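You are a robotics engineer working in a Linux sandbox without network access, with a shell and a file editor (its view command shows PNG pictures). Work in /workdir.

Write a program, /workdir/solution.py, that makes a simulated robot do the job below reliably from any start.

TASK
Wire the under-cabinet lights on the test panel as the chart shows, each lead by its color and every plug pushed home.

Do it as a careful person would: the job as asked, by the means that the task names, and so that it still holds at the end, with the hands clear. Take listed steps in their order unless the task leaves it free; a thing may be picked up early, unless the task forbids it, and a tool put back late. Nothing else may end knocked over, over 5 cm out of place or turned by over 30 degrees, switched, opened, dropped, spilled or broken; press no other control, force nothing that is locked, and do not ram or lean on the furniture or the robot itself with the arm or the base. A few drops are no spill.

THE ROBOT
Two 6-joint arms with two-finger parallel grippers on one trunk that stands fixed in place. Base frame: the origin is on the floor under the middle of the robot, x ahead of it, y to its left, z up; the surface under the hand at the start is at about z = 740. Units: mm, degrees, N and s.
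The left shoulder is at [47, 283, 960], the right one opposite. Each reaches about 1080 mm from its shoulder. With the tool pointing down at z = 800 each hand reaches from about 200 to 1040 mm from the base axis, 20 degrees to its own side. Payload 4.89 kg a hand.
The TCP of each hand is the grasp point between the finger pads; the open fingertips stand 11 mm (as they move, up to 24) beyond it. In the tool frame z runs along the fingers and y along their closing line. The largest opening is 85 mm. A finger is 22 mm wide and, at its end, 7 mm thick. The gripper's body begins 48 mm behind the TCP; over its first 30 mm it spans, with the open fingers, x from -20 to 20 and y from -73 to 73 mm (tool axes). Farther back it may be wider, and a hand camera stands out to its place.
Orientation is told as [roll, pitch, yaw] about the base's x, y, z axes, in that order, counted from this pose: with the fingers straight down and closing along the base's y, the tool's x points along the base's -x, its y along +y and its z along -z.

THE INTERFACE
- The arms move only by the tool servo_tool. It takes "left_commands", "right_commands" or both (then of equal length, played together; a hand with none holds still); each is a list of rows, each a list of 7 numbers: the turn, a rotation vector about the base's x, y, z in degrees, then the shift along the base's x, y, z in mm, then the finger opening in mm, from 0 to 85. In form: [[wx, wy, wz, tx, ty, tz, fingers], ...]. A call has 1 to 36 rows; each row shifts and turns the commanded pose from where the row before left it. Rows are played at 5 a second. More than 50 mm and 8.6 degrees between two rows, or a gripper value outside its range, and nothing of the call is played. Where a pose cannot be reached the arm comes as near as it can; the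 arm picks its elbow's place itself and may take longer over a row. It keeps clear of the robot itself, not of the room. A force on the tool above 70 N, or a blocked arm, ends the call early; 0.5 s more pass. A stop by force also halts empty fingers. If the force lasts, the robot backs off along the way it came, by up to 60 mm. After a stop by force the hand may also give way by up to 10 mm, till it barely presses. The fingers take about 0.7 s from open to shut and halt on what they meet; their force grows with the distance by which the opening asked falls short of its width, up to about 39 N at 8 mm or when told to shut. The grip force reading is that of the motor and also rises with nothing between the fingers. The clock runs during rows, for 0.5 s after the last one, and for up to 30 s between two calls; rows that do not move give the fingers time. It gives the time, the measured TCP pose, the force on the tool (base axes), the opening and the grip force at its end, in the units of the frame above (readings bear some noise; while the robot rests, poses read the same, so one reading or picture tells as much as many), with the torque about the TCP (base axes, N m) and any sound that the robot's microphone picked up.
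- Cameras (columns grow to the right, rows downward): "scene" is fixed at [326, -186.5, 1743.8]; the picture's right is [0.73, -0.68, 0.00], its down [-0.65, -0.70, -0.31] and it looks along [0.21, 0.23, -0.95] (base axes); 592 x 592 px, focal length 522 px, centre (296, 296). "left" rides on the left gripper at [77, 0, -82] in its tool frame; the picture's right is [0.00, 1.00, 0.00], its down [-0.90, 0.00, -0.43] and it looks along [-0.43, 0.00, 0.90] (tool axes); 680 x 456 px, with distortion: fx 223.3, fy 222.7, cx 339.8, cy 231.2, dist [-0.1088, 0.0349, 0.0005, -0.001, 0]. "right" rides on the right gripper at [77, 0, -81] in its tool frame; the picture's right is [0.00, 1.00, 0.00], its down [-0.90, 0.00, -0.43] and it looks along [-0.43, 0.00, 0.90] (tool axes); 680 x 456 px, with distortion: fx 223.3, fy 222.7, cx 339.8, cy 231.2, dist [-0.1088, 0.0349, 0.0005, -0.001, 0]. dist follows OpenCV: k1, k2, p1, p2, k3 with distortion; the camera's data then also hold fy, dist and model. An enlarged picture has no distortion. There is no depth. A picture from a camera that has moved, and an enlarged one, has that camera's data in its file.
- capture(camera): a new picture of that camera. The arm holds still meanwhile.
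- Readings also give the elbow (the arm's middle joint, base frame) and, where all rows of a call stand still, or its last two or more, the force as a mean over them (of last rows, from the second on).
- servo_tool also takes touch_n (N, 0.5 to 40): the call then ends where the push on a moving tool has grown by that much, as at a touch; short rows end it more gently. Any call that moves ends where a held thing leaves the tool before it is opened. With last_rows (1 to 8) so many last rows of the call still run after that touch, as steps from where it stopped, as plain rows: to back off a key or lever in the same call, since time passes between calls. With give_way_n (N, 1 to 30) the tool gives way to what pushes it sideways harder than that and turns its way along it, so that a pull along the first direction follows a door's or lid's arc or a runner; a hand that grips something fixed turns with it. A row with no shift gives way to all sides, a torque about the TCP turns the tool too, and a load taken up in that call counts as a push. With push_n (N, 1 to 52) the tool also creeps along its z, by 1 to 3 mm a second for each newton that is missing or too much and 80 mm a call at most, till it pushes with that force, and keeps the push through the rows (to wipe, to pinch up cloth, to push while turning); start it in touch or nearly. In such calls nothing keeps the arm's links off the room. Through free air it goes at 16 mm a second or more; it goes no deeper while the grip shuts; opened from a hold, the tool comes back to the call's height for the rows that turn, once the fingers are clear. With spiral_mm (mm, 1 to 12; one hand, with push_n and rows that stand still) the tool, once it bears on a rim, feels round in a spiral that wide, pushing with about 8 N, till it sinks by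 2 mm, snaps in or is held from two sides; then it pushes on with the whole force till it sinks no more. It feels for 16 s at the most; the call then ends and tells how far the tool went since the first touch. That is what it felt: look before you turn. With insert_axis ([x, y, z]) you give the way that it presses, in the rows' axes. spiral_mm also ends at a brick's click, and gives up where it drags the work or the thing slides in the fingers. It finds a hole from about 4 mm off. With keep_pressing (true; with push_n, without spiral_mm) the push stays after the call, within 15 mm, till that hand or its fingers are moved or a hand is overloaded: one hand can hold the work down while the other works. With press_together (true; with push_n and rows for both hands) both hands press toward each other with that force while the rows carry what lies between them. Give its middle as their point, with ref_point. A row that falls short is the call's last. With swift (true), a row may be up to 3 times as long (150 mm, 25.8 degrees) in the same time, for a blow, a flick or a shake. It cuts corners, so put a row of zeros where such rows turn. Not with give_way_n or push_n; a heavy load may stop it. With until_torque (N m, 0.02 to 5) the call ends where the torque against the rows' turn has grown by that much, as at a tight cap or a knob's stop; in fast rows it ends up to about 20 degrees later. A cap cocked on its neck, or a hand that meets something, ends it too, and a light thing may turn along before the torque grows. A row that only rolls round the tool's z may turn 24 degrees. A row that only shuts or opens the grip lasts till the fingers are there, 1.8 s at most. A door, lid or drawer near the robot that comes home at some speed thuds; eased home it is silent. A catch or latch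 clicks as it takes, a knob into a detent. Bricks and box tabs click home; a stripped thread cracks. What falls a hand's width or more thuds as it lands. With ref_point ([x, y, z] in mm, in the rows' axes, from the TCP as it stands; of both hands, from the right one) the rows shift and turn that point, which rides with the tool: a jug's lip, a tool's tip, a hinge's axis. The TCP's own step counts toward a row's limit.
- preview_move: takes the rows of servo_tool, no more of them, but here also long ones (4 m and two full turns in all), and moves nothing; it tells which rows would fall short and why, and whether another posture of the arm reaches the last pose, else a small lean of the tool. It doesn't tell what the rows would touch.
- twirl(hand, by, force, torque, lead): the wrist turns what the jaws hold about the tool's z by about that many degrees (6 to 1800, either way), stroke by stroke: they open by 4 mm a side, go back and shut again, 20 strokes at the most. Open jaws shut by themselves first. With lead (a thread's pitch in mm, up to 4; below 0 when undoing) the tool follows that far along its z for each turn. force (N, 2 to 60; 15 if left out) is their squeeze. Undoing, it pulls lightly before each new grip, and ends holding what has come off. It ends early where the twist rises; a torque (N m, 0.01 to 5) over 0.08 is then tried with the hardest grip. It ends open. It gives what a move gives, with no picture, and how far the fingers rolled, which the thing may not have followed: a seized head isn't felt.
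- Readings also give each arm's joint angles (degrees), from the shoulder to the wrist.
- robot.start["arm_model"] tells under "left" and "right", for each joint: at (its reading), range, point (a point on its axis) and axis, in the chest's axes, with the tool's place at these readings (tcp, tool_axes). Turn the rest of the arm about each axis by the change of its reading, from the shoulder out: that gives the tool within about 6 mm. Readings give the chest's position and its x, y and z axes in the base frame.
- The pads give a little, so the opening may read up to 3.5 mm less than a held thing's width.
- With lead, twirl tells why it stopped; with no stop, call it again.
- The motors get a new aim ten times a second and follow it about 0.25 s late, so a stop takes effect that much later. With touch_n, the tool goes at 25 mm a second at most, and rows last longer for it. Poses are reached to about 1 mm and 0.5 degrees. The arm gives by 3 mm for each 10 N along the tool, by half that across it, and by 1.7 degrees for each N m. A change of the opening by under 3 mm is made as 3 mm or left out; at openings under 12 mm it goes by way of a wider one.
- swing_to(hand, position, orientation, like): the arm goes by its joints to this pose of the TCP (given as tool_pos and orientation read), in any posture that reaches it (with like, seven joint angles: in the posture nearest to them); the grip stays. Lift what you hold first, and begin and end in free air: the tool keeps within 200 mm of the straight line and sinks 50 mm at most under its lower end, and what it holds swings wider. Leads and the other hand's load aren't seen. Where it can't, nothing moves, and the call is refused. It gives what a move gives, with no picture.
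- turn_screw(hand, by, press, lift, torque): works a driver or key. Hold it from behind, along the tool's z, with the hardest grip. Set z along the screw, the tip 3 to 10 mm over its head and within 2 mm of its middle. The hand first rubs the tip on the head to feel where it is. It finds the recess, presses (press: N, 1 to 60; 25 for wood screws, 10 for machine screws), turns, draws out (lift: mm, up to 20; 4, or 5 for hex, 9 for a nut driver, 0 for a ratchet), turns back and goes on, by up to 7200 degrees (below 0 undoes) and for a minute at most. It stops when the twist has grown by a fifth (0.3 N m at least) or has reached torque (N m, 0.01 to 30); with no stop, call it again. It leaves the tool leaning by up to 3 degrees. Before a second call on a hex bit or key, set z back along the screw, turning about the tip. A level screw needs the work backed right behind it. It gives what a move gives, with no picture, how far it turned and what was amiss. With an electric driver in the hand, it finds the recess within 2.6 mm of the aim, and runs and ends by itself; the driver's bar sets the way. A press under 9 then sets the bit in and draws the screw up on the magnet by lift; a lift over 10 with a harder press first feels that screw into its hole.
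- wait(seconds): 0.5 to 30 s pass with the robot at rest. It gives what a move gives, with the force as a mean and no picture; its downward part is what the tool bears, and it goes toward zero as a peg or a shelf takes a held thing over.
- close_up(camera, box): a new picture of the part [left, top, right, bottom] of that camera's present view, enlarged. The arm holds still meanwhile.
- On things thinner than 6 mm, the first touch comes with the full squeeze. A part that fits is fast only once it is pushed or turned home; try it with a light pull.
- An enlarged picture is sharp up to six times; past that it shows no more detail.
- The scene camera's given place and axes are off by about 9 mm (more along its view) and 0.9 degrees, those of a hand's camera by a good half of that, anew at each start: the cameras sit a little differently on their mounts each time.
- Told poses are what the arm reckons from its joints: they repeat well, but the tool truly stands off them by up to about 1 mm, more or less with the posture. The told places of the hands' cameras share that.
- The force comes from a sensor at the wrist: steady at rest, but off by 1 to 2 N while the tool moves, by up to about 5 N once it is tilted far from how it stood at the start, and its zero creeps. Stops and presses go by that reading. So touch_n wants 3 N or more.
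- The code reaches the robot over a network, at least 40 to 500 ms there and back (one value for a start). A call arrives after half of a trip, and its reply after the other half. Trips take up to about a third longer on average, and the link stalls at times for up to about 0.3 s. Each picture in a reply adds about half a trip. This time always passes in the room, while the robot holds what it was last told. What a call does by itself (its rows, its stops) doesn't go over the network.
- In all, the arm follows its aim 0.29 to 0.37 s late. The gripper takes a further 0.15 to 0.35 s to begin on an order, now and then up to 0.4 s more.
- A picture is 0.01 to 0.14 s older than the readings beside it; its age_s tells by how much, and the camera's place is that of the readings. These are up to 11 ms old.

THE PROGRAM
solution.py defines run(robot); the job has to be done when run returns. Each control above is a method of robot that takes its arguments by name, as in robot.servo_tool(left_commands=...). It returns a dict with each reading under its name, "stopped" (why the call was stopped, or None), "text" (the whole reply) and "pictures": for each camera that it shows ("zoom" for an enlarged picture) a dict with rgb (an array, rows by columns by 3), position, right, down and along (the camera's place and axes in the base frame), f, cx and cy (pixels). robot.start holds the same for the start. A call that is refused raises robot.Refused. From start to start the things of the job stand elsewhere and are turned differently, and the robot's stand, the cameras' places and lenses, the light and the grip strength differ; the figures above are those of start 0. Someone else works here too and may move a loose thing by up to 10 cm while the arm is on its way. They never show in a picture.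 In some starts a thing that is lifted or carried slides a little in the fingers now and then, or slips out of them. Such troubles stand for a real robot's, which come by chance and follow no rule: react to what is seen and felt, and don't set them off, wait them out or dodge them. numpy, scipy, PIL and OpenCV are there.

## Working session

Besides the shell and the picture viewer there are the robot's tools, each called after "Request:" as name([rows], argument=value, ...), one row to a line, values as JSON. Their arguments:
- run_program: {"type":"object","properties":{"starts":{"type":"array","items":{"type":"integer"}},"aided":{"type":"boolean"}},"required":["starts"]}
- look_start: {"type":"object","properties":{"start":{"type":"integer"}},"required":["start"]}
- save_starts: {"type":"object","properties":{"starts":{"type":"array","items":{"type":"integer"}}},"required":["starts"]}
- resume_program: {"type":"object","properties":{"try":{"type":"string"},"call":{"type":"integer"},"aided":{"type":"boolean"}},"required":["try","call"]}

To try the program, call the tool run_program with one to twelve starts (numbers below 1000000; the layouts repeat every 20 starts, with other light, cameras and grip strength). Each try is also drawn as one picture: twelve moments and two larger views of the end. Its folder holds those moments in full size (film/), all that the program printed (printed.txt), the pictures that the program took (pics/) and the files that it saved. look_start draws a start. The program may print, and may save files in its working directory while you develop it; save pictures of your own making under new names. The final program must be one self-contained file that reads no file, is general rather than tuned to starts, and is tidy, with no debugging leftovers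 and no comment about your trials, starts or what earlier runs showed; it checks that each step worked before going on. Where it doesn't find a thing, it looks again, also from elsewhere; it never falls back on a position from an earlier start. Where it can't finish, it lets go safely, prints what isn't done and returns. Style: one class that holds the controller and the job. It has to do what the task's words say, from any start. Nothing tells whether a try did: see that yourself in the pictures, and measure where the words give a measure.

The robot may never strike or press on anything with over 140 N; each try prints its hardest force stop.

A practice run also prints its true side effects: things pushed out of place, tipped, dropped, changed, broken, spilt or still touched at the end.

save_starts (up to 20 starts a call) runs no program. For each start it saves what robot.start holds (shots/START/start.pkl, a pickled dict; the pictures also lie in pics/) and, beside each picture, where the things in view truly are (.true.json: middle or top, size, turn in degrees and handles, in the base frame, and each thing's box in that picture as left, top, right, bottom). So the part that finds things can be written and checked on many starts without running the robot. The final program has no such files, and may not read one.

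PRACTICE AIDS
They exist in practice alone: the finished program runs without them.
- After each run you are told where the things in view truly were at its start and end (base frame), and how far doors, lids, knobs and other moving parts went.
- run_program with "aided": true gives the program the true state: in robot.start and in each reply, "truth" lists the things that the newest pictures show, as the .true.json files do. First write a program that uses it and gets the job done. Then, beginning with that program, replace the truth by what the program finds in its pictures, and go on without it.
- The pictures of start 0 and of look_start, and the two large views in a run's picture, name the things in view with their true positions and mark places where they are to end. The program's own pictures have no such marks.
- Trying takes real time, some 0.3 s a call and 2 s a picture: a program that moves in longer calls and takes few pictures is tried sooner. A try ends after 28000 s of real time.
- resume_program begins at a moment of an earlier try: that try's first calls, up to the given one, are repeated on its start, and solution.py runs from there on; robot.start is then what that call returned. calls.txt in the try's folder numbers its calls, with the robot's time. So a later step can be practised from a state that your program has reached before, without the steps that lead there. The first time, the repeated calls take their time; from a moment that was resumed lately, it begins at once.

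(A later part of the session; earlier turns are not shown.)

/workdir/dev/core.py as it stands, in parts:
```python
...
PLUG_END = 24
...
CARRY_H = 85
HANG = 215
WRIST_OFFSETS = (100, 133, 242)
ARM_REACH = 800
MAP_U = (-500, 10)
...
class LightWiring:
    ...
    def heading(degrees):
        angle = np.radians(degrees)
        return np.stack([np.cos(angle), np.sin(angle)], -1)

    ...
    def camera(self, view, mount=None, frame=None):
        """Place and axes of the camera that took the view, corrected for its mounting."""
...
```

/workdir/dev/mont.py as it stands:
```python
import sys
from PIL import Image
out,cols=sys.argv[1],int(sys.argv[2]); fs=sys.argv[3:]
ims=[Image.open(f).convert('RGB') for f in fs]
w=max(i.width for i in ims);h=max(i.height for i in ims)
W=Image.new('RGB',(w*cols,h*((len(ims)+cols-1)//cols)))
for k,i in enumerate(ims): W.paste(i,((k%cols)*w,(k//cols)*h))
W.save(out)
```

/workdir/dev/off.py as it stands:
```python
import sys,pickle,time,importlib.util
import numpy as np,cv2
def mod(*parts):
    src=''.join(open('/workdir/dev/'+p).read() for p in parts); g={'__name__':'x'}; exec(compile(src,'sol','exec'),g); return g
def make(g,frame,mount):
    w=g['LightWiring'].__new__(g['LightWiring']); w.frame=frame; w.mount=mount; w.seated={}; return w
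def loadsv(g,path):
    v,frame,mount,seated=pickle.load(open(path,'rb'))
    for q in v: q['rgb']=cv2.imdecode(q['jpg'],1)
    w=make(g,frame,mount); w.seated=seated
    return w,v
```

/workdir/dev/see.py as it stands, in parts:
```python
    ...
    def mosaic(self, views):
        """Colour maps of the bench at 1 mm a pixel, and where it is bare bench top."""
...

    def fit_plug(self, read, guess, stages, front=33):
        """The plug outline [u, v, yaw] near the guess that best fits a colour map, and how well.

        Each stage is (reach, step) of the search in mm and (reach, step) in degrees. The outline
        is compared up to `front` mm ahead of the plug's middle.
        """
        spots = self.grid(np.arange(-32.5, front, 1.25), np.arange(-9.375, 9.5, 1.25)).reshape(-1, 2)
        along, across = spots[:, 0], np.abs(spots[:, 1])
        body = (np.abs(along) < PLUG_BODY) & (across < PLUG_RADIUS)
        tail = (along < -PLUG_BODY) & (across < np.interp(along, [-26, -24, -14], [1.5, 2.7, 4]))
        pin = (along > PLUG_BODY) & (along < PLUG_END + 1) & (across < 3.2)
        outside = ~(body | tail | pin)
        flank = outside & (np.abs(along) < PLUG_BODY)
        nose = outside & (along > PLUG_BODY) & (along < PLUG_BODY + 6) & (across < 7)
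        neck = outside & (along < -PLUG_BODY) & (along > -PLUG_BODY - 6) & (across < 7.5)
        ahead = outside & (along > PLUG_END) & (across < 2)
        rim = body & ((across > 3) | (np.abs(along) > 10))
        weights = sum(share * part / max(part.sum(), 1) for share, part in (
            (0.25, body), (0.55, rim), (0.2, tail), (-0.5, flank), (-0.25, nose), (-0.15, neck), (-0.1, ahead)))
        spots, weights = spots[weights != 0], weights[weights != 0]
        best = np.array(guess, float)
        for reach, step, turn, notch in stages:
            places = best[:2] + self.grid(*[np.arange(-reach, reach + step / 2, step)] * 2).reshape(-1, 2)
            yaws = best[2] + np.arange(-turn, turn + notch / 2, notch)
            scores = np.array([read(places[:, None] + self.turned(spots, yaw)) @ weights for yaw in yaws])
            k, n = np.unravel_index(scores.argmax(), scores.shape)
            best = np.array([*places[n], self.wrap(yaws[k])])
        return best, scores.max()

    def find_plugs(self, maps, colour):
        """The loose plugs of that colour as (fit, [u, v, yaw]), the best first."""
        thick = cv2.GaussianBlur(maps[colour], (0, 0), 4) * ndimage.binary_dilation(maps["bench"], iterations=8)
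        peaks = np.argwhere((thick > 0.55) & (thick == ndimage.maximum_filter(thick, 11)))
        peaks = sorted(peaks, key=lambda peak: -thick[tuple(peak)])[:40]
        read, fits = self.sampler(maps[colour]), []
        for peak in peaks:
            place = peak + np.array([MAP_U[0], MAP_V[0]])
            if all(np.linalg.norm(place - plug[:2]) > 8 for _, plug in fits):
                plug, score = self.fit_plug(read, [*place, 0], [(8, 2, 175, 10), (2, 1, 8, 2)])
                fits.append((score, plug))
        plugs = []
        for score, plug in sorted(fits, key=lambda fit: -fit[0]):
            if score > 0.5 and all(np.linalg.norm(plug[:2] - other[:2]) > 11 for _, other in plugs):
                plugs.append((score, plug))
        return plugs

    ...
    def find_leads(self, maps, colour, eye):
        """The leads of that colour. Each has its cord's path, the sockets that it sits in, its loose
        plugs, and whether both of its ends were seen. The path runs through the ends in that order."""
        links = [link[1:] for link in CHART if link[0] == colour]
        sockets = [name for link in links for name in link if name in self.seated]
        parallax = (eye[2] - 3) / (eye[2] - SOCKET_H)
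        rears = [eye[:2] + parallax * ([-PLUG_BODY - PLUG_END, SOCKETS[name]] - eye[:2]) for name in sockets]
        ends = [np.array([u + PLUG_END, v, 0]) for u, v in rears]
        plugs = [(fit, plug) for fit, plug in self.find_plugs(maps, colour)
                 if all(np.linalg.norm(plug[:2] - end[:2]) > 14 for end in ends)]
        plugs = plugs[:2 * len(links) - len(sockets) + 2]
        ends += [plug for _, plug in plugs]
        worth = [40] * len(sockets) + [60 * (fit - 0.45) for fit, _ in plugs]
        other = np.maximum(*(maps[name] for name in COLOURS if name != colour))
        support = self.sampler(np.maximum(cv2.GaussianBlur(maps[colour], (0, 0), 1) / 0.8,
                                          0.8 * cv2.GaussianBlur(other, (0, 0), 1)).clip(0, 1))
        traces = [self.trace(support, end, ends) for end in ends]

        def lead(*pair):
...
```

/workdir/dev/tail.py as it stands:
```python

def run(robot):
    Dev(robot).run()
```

View /workdir/pics/m.png

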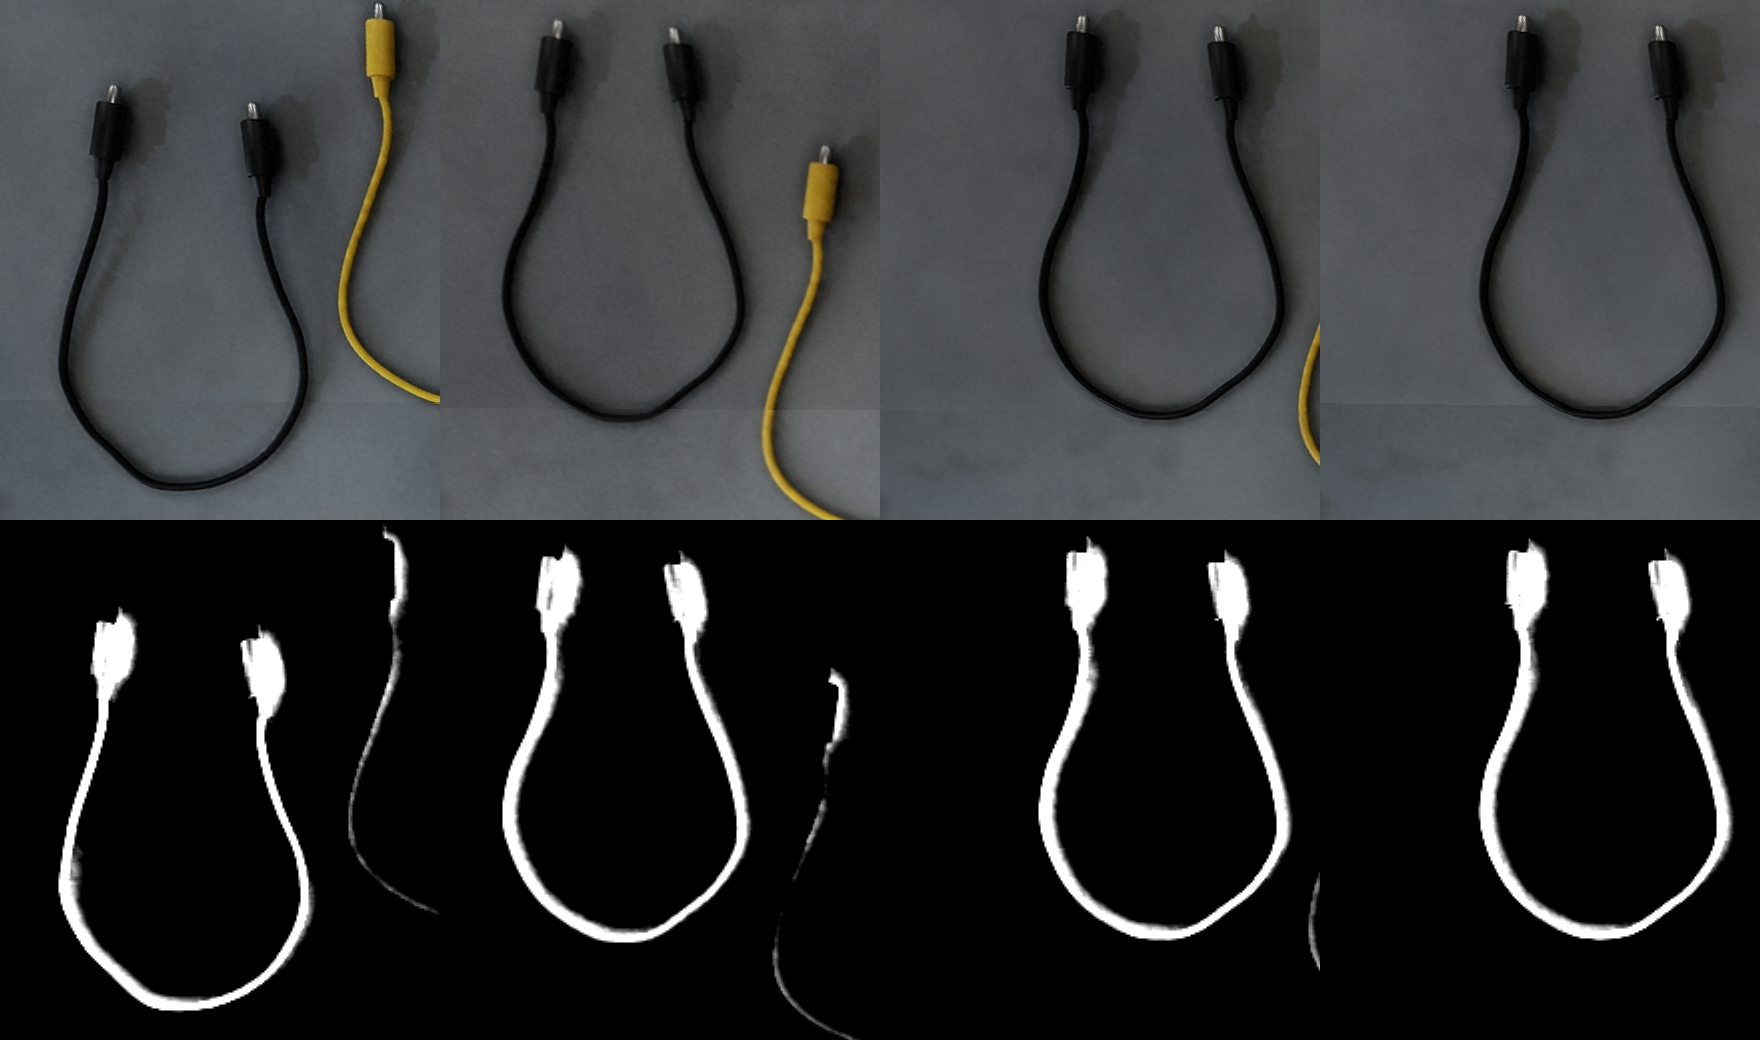

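```bash
cd /workdir; cat > dev/cache.py <<'EOF'
import sys,glob,os; sys.path.insert(0,'dev')
from off import *
g=mod('core.py','see.py','act.py','dbg.py'); os.makedirs('cache',exist_ok=True)
for f in sys.argv[1:]:
    o='cache/'+f[5:].replace('/','_')
    if os.path.exists(o): continue
    w,v=loadsv(g,f); m=w.mosaic(v)
    import zlib
    open(o,'wb').write(zlib.compress(pickle.dumps(({k:(x*255).astype(np.uint8) for k,x in m.items()},w.camera(v[0])[0],w.seated)),1))
EOF
time (ls runs/009*/sv*.pkl runs/008_start5/sv*.pkl | xargs -P2 -n 40 python dev/cache.py); ls cache | wc -l; du -sh cache runs
python - <<'EOF'
s=open('/workdir/dev/see.py').read()
s=s.replace("def fit_plug(self, read, guess, stages, front=33):","def fit_plug(self, read, guess, stages, front=33, widening=1):")
s=s.replace("        spots, weights = spots[weights != 0], weights[weights != 0]","        spots, weights = spots[weights != 0] * [1, widening], weights[weights != 0]")
s=s.replace('''        is compared up to `front` mm ahead of the plug's middle.
''','''        is compared up to `front` mm ahead of the plug's middle. A slanting view widens it.
''')
s=s.replace("def find_plugs(self, maps, colour):","def find_plugs(self, maps, colour, eye):")
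s=s.replace("self.find_plugs(maps, colour)","self.find_plugs(maps, colour, eye)")
s=s.replace('''                plug, score = self.fit_plug(read, [*place, 0], [(8, 2, 175, 10), (2, 1, 8, 2)])
                fits.append((score, plug))
''','''                widening = np.hypot(1, (place[1] - eye[1]) / eye[2]) * (SHADOW if colour == "black" else 1)
                plug, score = self.fit_plug(read, [*place, 0], [(8, 2, 175, 10), (2, 1, 8, 2)], widening=widening)
                if plug[0] + PLUG_END * abs(self.heading(plug[2])[0]) < 3:
                    fits.append((score, plug))
''')
s=s.replace("[:40]","[:40]\n        peaks = [peak for peak in peaks if peak[0] + MAP_U[0] < -5]") if False else s
open('/workdir/dev/see.py','w').write(s)
s=open('/workdir/dev/core.py').read()
s=s.replace("HANG = 215\n","HANG = 215\nSHADOW = 1.25\n")
open('/workdir/dev/core.py','w').write(s)
EOF
cat > dev/t9.py <<'EOF'
import sys,glob,os,zlib; sys.path.insert(0,'dev')
from off import *
g=mod('core.py','see.py','act.py','dbg.py')
def loadc(f):
    m,eye,seated=pickle.loads(zlib.decompress(open(f,'rb').read())); m={k:x.astype(np.float32)/255 for k,x in m.items()}; m['bench']=m['bench']>.5
    w=make(g,None,None); w.seated=seated; return w,m,eye
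if __name__=='__main__':
  for f in sys.argv[1:]:
    w,m,eye=loadc(f); out=[]
    for sh in (1,1.15,1.3):
        g['SHADOW']=sh; out.append(' '.join(f'{s:.2f}' for s,p in w.find_plugs(m,'black',eye)[:5]).ljust(25))
    print(f[6:],' | '.join(out))
EOF
python dev/t9.py cache/009_start2{0,1,2,4,6,7}_sv{01,07,13}.pkl cache/009_start22_sv17.pkl cache/008_start5_sv{01,13}.pkl
```

```text
169
9.9M	cache
1.7G	runs
009_start20_sv01.pkl 0.80 0.79 0.50            | 0.74 0.74                 | 0.67 0.66                
009_start20_sv07.pkl 0.79 0.68                 | 0.75 0.59                 | 0.66 0.52                
009_start20_sv13.pkl 0.73 0.70                 | 0.84 0.79                 | 0.86 0.81                
009_start21_sv01.pkl 0.74 0.70                 | 0.76 0.72                 | 0.69 0.69                
009_start21_sv07.pkl 0.77 0.71                 | 0.71 0.68                 | 0.63 0.60                
009_start21_sv13.pkl 0.72 0.70                 | 0.73 0.69                 | 0.65 0.61                
009_start22_sv01.pkl 0.64 0.55                 | 0.66 0.51                 | 0.62                     
009_start22_sv07.pkl 0.74 0.68                 | 0.82 0.81                 | 0.86 0.78                
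009_start22_sv13.pkl 0.76 0.72                 | 0.85 0.82                 | 0.85 0.76                
009_start24_sv01.pkl 0.74 0.73 0.52            | 0.69 0.69                 | 0.61 0.61                
009_start24_sv07.pkl 0.83 0.79                 | 0.80 0.77                 | 0.72 0.68                
009_start24_sv13.pkl 0.76 0.72                 | 0.83 0.81                 | 0.85 0.78                
009_start26_sv01.pkl 0.79 0.79                 | 0.79 0.77                 | 0.70 0.70                
009_start26_sv07.pkl 0.79 0.77                 | 0.78 0.76                 | 0.71 0.68                
009_start26_sv13.pkl 0.75 0.69 0.51            | 0.81 0.78                 | 0.86 0.73                
009_start27_sv01.pkl 0.68 0.66 0.54 0.54 0.53  | 0.64 0.64 0.50            | 0.58 0.58                
009_start27_sv07.pkl 0.70 0.67 0.55 0.54 0.53  | 0.68 0.64 0.50            | 0.62 0.58                
009_start27_sv13.pkl 0.77 0.72                 | 0.84 0.83                 | 0.77 0.77                
009_start22_sv17.pkl 0.75 0.70                 | 0.85 0.83                 | 0.86 0.77                
008_start5_sv01.pkl 0.80 0.79                 | 0.76 0.74                 | 0.67 0.65                
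008_start5_sv13.pkl 0.76 0.74                 | 0.82 0.75                 | 0.77 0.68                
real	1m8.276s
user	1m59.387s
sys	0m4.850s
```

```bash
cd /workdir; sed -i 's/ \* (SHADOW if colour == "black" else 1)//' dev/see.py; sed -i '/^SHADOW/d' dev/core.py; sed -i 's/len(sockets) + 2\]/len(sockets) + 3]/' dev/see.py
cat > dev/t10.py <<'EOF'
import sys; sys.path.insert(0,'dev')
from t9 import *
for f in sys.argv[1:]:
    w,m,eye=loadc(f); t=time.time()
    leads=[l for c in g['COLOURS'] for l in w.find_leads(m,c,eye)]
    print(f[6:-4],sum(len(l['ends']) for l in leads),round(max(l['cost'] for l in leads)),round(min(l['gain'] for l in leads)),round(time.time()-t,1),' '.join(f"{l['colour'][0]}{'>'.join(l['sockets'])}:c{l['cost']:.0f}/g{l['gain']:.0f}/n{len(l['path'])*4}" for l in leads),flush=True)
EOF
python dev/mont.py pics/m.png 2 runs/009_start20/sv05.png runs/009_start20/sv06.png runs/009_start22/sv12.png runs/009_start22/sv15.png; time (ls cache/*.pkl | OMP_NUM_THREADS=1 xargs -P2 -n 45 python dev/t10.py > /tmp/t10.txt); awk '$2<10 || $3>10 || $4<15' /tmp/t10.txt; wc -l /tmp/t10.txt
```

```text
009_start22_sv02 10 18 20 2.1 w:c2/g53/n376 w:c18/g36/n368 w:c3/g28/n376 y:c2/g48/n376 b:c2/g20/n372
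009_start22_sv04 10 17 20 2.3 wPANTRY:c3/g59/n376 w:c2/g52/n376 w:c17/g37/n368 y:c2/g48/n372 b:c2/g20/n372
009_start22_sv07 10 17 29 2.7 w3>PANTRY:c3/g77/n388 w:c2/g53/n376 w:c17/g36/n368 y:c2/g48/n372 b:c2/g29/n372
009_start22_sv08 10 13 29 2.9 w3>PANTRY:c3/g77/n388 w:c2/g53/n376 w:c13/g40/n368 y:c2/g48/n372 b:c2/g29/n372
009_start22_sv09 10 17 28 2.7 w3>PANTRY:c3/g77/n388 w:c2/g52/n376 w:c17/g37/n368 y:c2/g49/n372 b:c2/g28/n372
009_start22_sv10 10 17 29 2.8 w3>PANTRY:c3/g77/n388 w:c2/g52/n376 w:c17/g37/n368 y:c2/g48/n372 b:c2/g29/n372
009_start22_sv11 10 23 28 3.1 w3>PANTRY:c3/g77/n388 w:c2/g53/n376 w:c23/g28/n392 y:c2/g48/n372 b:c3/g31/n372
009_start22_sv12 10 19 30 2.8 w3>PANTRY:c3/g77/n388 w:c19/g34/n364 w:c2/g44/n376 y:c2/g51/n372 b:c3/g30/n376
009_start22_sv13 10 18 32 2.8 w3>PANTRY:c3/g77/n388 w:c2/g52/n376 w:c18/g32/n384 y:c2/g48/n372 b:c2/g32/n372
169 /tmp/t10.txt
real	4m40.283s
user	8m22.839s
sys	0m0.463s
```

View /workdir/pics/m.png

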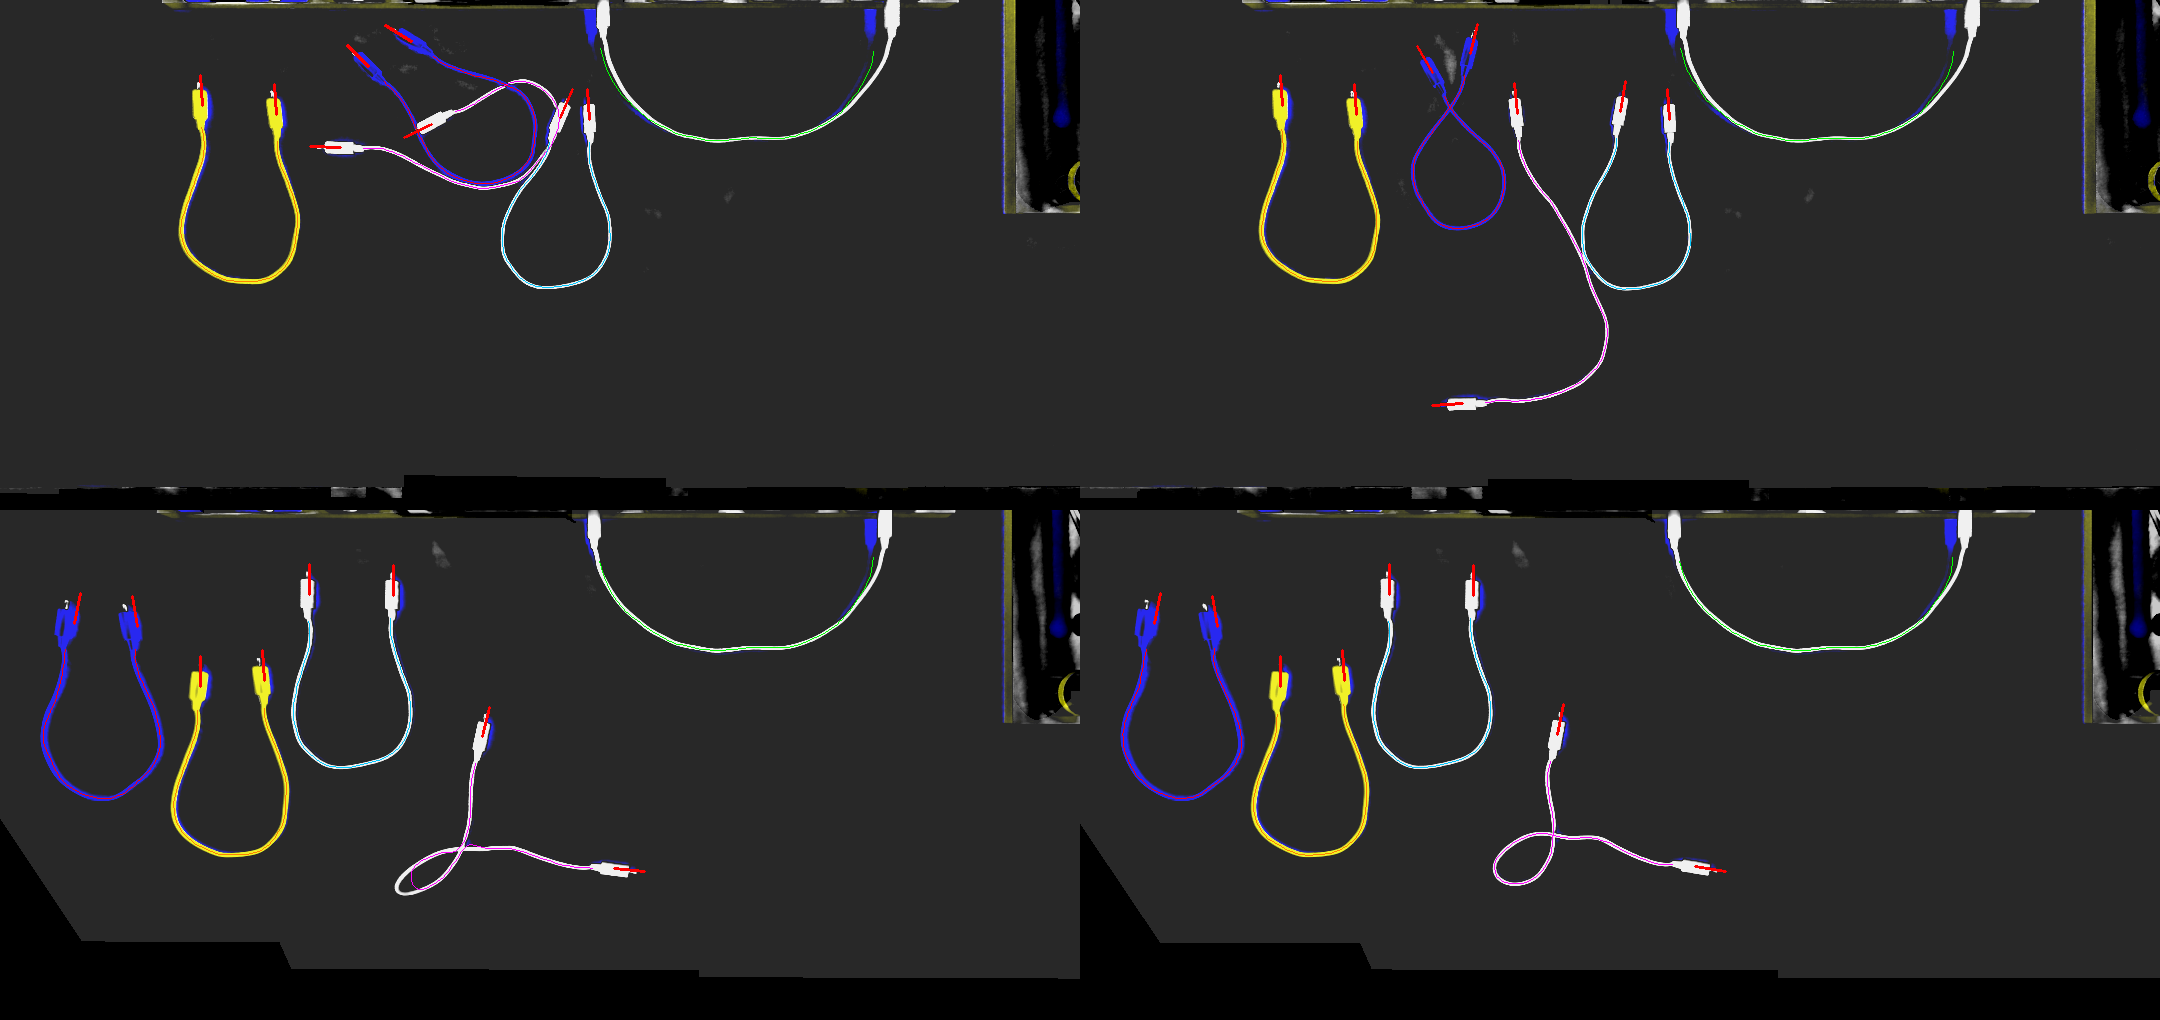

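```bash
cd /workdir/dev && wc -l core.py see.py act.py dbg.py tail.py && cat core.py
```

```text
  319 core.py
  207 see.py
  400 act.py
   32 dbg.py
    3 tail.py
  961 total
"""Wires the under-cabinet light test panel as its chart shows.

Positions are in the panel's frame unless they are said to be in the base frame: the origin
is on the bench under the dimmer's socket 1, u points into the sockets, v runs along their row
to the robot's left and h is the height over the bench. A pose is [u, v, h, roll, pitch, yaw].
"""
import itertools

import cv2
import numpy as np
from scipy import ndimage
from scipy.optimize import least_squares
from scipy.spatial import ConvexHull, cKDTree
from scipy.spatial.transform import Rotation

SOCKETS = {"DRIVER": 235, "SENSOR": 155, "POWER": 80, "DOOR": 40, "1": 0, "2": -40, "3": -80,
           "SINK": -165, "RANGE": -260, "PANTRY": -355}
CHART = [("white", "3", "PANTRY"), ("white", "1", "RANGE"), ("white", "2", "SINK"),
         ("yellow", "SENSOR", "DOOR"), ("black", "DRIVER", "POWER")]
COLOURS = ("white", "yellow", "black")
SIDES = {"left": 1, "right": -1}

BENCH_Z = 740
SOCKET_H = 30
PLUG_RADIUS = 6
PLUG_BODY = 14
PLUG_END = 24
CORD_LENGTH = 376
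CORD_WIDTH = 3
CORD_STEP = 4
FINGER_REACH = 24
PLUG_GAP = 22
CORD_GAP = 16
CARRY_H = 85
HANG = 215
WRIST_OFFSETS = (100, 133, 242)
ARM_REACH = 800
MAP_U = (-500, 10)
MAP_V = (-560, 520)


class LightWiring:
    """The controller and the job."""

    def __init__(self, robot):
        self.robot = robot
        self.reading = robot.start
        self.aim = {hand: self.measured(hand) for hand in SIDES}
        self.gap = {hand: 85 for hand in SIDES}
        self.frame = {hand: np.array([0.0, 0.0, BENCH_Z, 0.0]) for hand in SIDES}
        self.mount = {hand: np.zeros(6) for hand in SIDES}
        self.active = None
        self.sounds = []
        self.eye = None
        self.maps = {}
        self.leads = []
        self.seated = {}
        self.setbacks = 0
        self.spots = [self.laid(u, v) for u in range(-450, -265, 12) for v in range(-340, 451, 10)]

    # ------------------------------------------------------------------ geometry

    @staticmethod
    def heading(degrees):
        angle = np.radians(degrees)
        return np.stack([np.cos(angle), np.sin(angle)], -1)

    @staticmethod
    def bearing(way):
        return np.degrees(np.arctan2(way[..., 1], way[..., 0]))

    @staticmethod
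    def wrap(degrees, period=360):
        return (degrees + period / 2) % period - period / 2

    @staticmethod
    def turned(points, degrees):
        """The points turned about the vertical."""
        points = np.array(points, float)
        cos, sin = np.cos(np.radians(degrees)), np.sin(np.radians(degrees))
        points[..., :2] = points[..., :2] @ np.array([[cos, sin], [-sin, cos]])
        return points

    @staticmethod
    def grid(first, second):
        return np.stack(np.meshgrid(first, second, indexing="ij"), -1).astype(float)

    @staticmethod
    def at_height(points, height):
        points = np.asarray(points, float)
        return np.concatenate([points, np.full_like(points[..., :1], height)], -1)

    # ------------------------------------------------------------------ motion

    def measured(self, hand):
        """The hand's pose in the base frame."""
        return np.array([*self.reading[hand + "_tool_pos"], *self.reading[hand + "_orientation"]], float)

    def pose(self, hand):
        pose, frame = self.measured(hand), self.frame[hand]
        return np.array([*self.turned(pose[:3] - frame[:3], -frame[3]), *pose[3:5], pose[5] - frame[3]])

    def to_base(self, hand, pose):
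        frame = self.frame[hand]
        return np.array([*(self.turned(pose[:3], frame[3]) + frame[:3]), *pose[3:5], pose[5] + frame[3]])

    def servo(self, hand, rows, **options):
        self.reading = self.robot.servo_tool(**{hand + "_commands": rows}, **options)
        self.sounds += [sound for sound in ("snap", "pop") if sound in self.reading["text"].partition("heard:")[2]]
        done = not self.reading["stopped"] and "out of reach" not in self.reading["text"]
        if not done:
            self.aim[hand] = self.measured(hand)
        return done

    def move(self, hand, *poses, step=45, settle=1, **options):
        """Goes through the poses in rows of at most `step` mm. False if it was stopped."""
        track = [self.aim[hand]]
        for pose in poses:
            goal = self.to_base(hand, pose)
            way = goal - track[-1]
            count = max(np.linalg.norm(way[:3]) / step, np.abs(way[3:]).sum() / 8, 1)
            track.extend(np.linspace(track[-1], goal, int(np.ceil(count)) + 1)[1:])
        track = np.array(track + [track[-1]] * settle)
        turns = Rotation.from_euler("xyz", track[:, 3:], degrees=True)
        rows = np.column_stack([(turns[1:] * turns[:-1].inv()).as_rotvec(degrees=True),
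                                np.diff(track[:, :3], axis=0), np.full(len(track) - 1, self.gap[hand])])
        self.aim[hand] = track[-1]
        return all(self.servo(hand, rows[k:k + 36].tolist(), **options) for k in range(0, len(rows), 36))

    def grip(self, hand, gap):
        """Sets the opening and returns what it reads afterwards."""
        self.gap[hand] = gap
        self.servo(hand, [[0, 0, 0, 0, 0, 0, gap]] * 3)
        return self.reading[hand + "_finger_gap"]

    def travel(self, hand, pose):
        """Takes the empty hand to the pose at a safe height, the other hand out of its way."""
        if self.active not in (None, hand):
            self.rest(self.active)
        self.active = hand
        start, pose = self.pose(hand), np.array(pose, float)
        way = []
        if np.linalg.norm(pose[:2] - start[:2]) > 120 or abs(pose[5] - start[5]) > 45:
            way = [[*p[:2], 150, *p[3:]] for p in (start, pose) if p[2] < 150]
        elif start[2] < 95:
            way = [[*start[:2], 95, *start[3:]]]
        return self.move(hand, *way, pose)

    def reaches(self, hand, *poses):
        """Whether the arm, with the tool pointing down, has the reach and the wrist turn for the poses."""
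        base = np.add(self.robot.start["chest position"], self.robot.start["arm_model"][hand]["point"][0])
        forward, sideways, down = WRIST_OFFSETS
        for pose in poses:
            x, y, z, _, _, yaw = self.to_base(hand, np.array(pose, float))
            ahead, inward = x - base[0], (base[1] - y) * SIDES[hand]
            distance = np.hypot(ahead, inward)
            if distance < 260:
                return False
            stretch = np.hypot(np.sqrt(distance ** 2 - sideways ** 2) - forward, z + down - base[2])
            shoulder = np.degrees(np.arctan2(inward, ahead) - np.arcsin(sideways / distance))
            if stretch > ARM_REACH or abs(shoulder + SIDES[hand] * yaw) > 168:
                return False
        return True

    def hands_for(self, v):
        """Both hands, first the one that best serves that part of the bench."""
        return sorted(SIDES, key=lambda hand: -SIDES[hand] * (v + self.frame[hand][1]) - 100 * (hand == self.active))

    def rest(self, hand):
        frame, start = self.frame[hand], self.pose(hand)
        place = self.turned(np.array([430, 520 * SIDES[hand], BENCH_Z + 380]) - frame[:3], -frame[3])
        self.move(hand, [*start[:2], max(start[2], 220), *start[3:]], [*place, 0, 0, 0], settle=0)

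    # ------------------------------------------------------------------ cameras

    def camera(self, view, mount=None, frame=None):
        """Place and axes of the camera that took the view, corrected for its mounting."""
        mount = self.mount[view["hand"]] if mount is None else mount
        frame = self.frame[view["hand"]] if frame is None else frame
        axes = Rotation.from_matrix(np.array([view["right"], view["down"], view["along"]]).T)
        place = view["position"] + axes.apply(mount[:3])
        axes = (axes * Rotation.from_rotvec(mount[3:], degrees=True)).as_matrix()
        return self.turned(place - frame[:3], -frame[3]), self.turned(axes.T, -frame[3]).T

    def project(self, view, points, mount=None, frame=None):
        place, axes = self.camera(view, mount, frame)
        rays = (np.asarray(points, float) - place) @ axes
        x, y = (rays[..., k] / np.maximum(rays[..., 2], 1) for k in (0, 1))
        if "dist" in view:
            k1, k2, p1, p2, k3 = view["dist"]
            r2 = x * x + y * y
            gain = 1 + r2 * (k1 + r2 * (k2 + r2 * k3))
            x, y = (x * gain + 2 * p1 * x * y + p2 * (r2 + 2 * x * x),
                    y * gain + 2 * p2 * x * y + p1 * (r2 + 2 * y * y))
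        return np.stack([view["f"] * x + view["cx"], view.get("fy", view["f"]) * y + view["cy"]], -1) - 0.5

    def rectify(self, view, points):
        """The view's colours at a grid of points, and which of the points it shows."""
        pixels = self.project(view, points).astype(np.float32)
        shown = ((pixels >= 0) & (pixels <= np.array(view["rgb"].shape[1::-1]) - 1)).all(-1)
        return cv2.remap(view["rgb"], pixels, None, cv2.INTER_LINEAR, borderMode=cv2.BORDER_REPLICATE), shown

    def capture(self, hand):
        return {**self.robot.capture(camera=hand)["pictures"][hand], "hand": hand}

    def close_up(self, hand, points):
        """An enlarged picture that covers the points."""
        first = self.robot.start["pictures"][hand]
        then, now = (Rotation.from_euler("xyz", reading[hand + "_orientation"], degrees=True)
                     for reading in (self.robot.start, self.reading))
        turn = now * then.inv()
        view = {**first, "hand": hand, **{k: turn.apply(first[k]) for k in ("right", "down", "along")},
                "position": self.measured(hand)[:3] + turn.apply(
                    np.subtract(first["position"], self.robot.start[hand + "_tool_pos"]))}
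        pixels = self.project(view, points).reshape(-1, 2)
        size = np.array(first["rgb"].shape[1::-1])
        low = np.clip(pixels.min(0) - 2, 0, size - 40)
        high = np.clip(pixels.max(0) + 3, low + 40, size)
        box = [int(k) for k in (*low, *high)]
        return {**self.robot.close_up(camera=hand, box=box)["pictures"]["zoom"], "hand": hand}

    # ------------------------------------------------------------------ the panel

    def panel_outline(self, view):
        """Matches the devices' light and dark tops in a view from above: score, u, v and yaw."""
        cell = 3
        ground = self.grid(np.arange(350, 1000, cell), np.arange(-750, 750, cell))
        picture, _ = self.rectify(view, self.at_height(ground, SOCKET_H + 20))
        light = cv2.GaussianBlur(picture.min(2).astype(np.float32), (0, 0), 1)
        span = self.grid(np.arange(-120, 160, cell), np.arange(-420, 380, cell))
        best = (-1, 0, 0, 0)
        for yaw in range(-20, 21, 2):
            u, v = np.moveaxis(self.turned(span, -yaw), -1, 0)
            model = np.full(u.shape, 0.4, np.float32)
            model[(abs(u - 30) < 30) & (abs(v) < 100)] = 1
            model[(abs(u - 30) < 30) & (abs(v - 265) < 55)] = 0
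            for name in ("SINK", "RANGE", "PANTRY"):
                model[(abs(u - 35) < 35) & (abs(v - SOCKETS[name]) < 35)] = 0.6
                model[np.hypot(u - 42, v - SOCKETS[name]) < 25] = 1
            mask = ((abs(u - 30) < 48) & (v > -405) & (v < 340)).astype(np.float32)
            score = np.nan_to_num(cv2.matchTemplate(light, model, cv2.TM_CCOEFF_NORMED, mask=mask), posinf=0)
            index = np.unravel_index(score.argmax(), score.shape)
            best = max(best, (score[index], *(ground[index] - span[0, 0]), yaw))
        return best

    def find_panel(self):
        for hand in SIDES:
            self.gap[hand] = 85
            self.rest(hand)
        for hand, u, v in (("left", 560, 0), ("right", 620, -100), ("left", 660, 150), ("right", 480, 0)):
            if self.travel(hand, [u, v, 420, 0, 0, 0]):
                score, u, v, yaw = self.panel_outline(self.capture(hand))
                if score > 0.6:
                    self.frame = {side: np.array([u, v, BENCH_Z, yaw], float) for side in SIDES}
                    return True
        return False

    def spot_sockets(self, view, names, reach):
        """The pixels of those of the named sockets that show within `reach` mm of their place."""
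        cell, radius = 0.25, 6
        ring = np.linalg.norm(self.grid(*[np.arange(-radius, radius + cell, cell)] * 2), axis=-1)
        model = np.clip((ring - 3.1) / 1.2 + 0.5, 0, 1).astype(np.float32)
        mask = (ring < radius).astype(np.float32)
        span = np.arange(-reach - radius, reach + radius + cell / 2, cell)
        found = {}
        for name in names:
            face = np.insert(self.grid(span + SOCKETS[name], span + SOCKET_H), 0, 0, axis=-1)
            picture, shown = self.rectify(view, face)
            score = cv2.matchTemplate(picture.mean(2).astype(np.float32), model, cv2.TM_CCOEFF_NORMED, mask=mask)
            score = np.nan_to_num(score, posinf=0)
            i, j = np.unravel_index(score.argmax(), score.shape)
            if score[i, j] < 0.85 or min(i, j) == 0 or max(i, j) == len(score) - 1:
                continue
            if shown[i:i + len(model), j:j + len(model)].all():
                shift = [0.5 * (a - c) / min(a - 2 * b + c, -1e-9)
                         for a, b, c in (score[i - 1:i + 2, j], score[i, j - 1:j + 2])]
                found[name] = face[i, j] + [0, *(radius + cell * np.array(shift))]
        return found

    def fit_mount(self, hand, sightings):
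        """Fits the camera's mounting and the panel's frame to the sockets seen; the mean error."""
        start = self.frame[hand].copy()

        def errors(values):
            mount, frame = values[:6], values[6:]
            seen = [(self.project(view, points, mount, frame) - pixels).ravel() for view, points, pixels in sightings]
            return np.concatenate([*seen, mount[:3] * 0.03, mount[3:] * 0.3,
                                   (frame - [*start[:2], BENCH_Z, start[3]]) * [0.01, 0.01, 0.1, 0.05]])

        fit = least_squares(errors, np.r_[self.mount[hand], start], loss="soft_l1", f_scale=0.5)
        self.mount[hand], self.frame[hand] = fit.x[:6], fit.x[6:]
        return np.abs(fit.fun[:-10]).mean()

    def calibrate(self, hand):
        """Looks at the sockets from several sides to learn how the hand's camera sits."""
        poses = [[-35, 0, 120, 0, -25, 0], [-25, 0, 105, 0, 0, 0], [-20, 0, 100, 0, -5, 40],
                 [-20, 0, 100, 0, -5, -40], [-25, 160 * SIDES[hand], 100, 0, -25, 0],
                 [-25, 40 + 260 * min(SIDES[hand], 0) - 200 * max(SIDES[hand], 0), 100, 0, -10, 0],
                 [-30, 0, 100, 20, -15, 0], [-30, 0, 100, -20, -15, 0], [-50, 40, 130, 0, -10, 25]]
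        sightings = []
        for pose in poses:
            if not self.travel(hand, pose):
                continue
            view = self.capture(hand)
            near = [name for name, v in SOCKETS.items() if abs(v - self.camera(view)[0][1]) < 135]
            found = self.spot_sockets(view, near, 12 if len(sightings) > 3 else 18)
            if len(found) >= 3:
                points = np.array([[0, SOCKETS[name], SOCKET_H] for name in found])
                sightings.append((view, points, self.project(view, list(found.values()))))
                error = self.fit_mount(hand, sightings)
        return len(sightings) >= 5 and error < 0.5

    # ------------------------------------------------------------------ seeing the leads

    def overlook(self, hand):
        """Enlarged pictures that together cover the bench before the panel."""
        u, v = np.linspace(*MAP_U, 3), np.linspace(*MAP_V, 4)
        return [self.close_up(hand, self.at_height(self.grid(u[i:i + 2] + [-10, 10], v[j:j + 2] + [-10, 10]), 0))
                for i in range(2) for j in range(3)]
```

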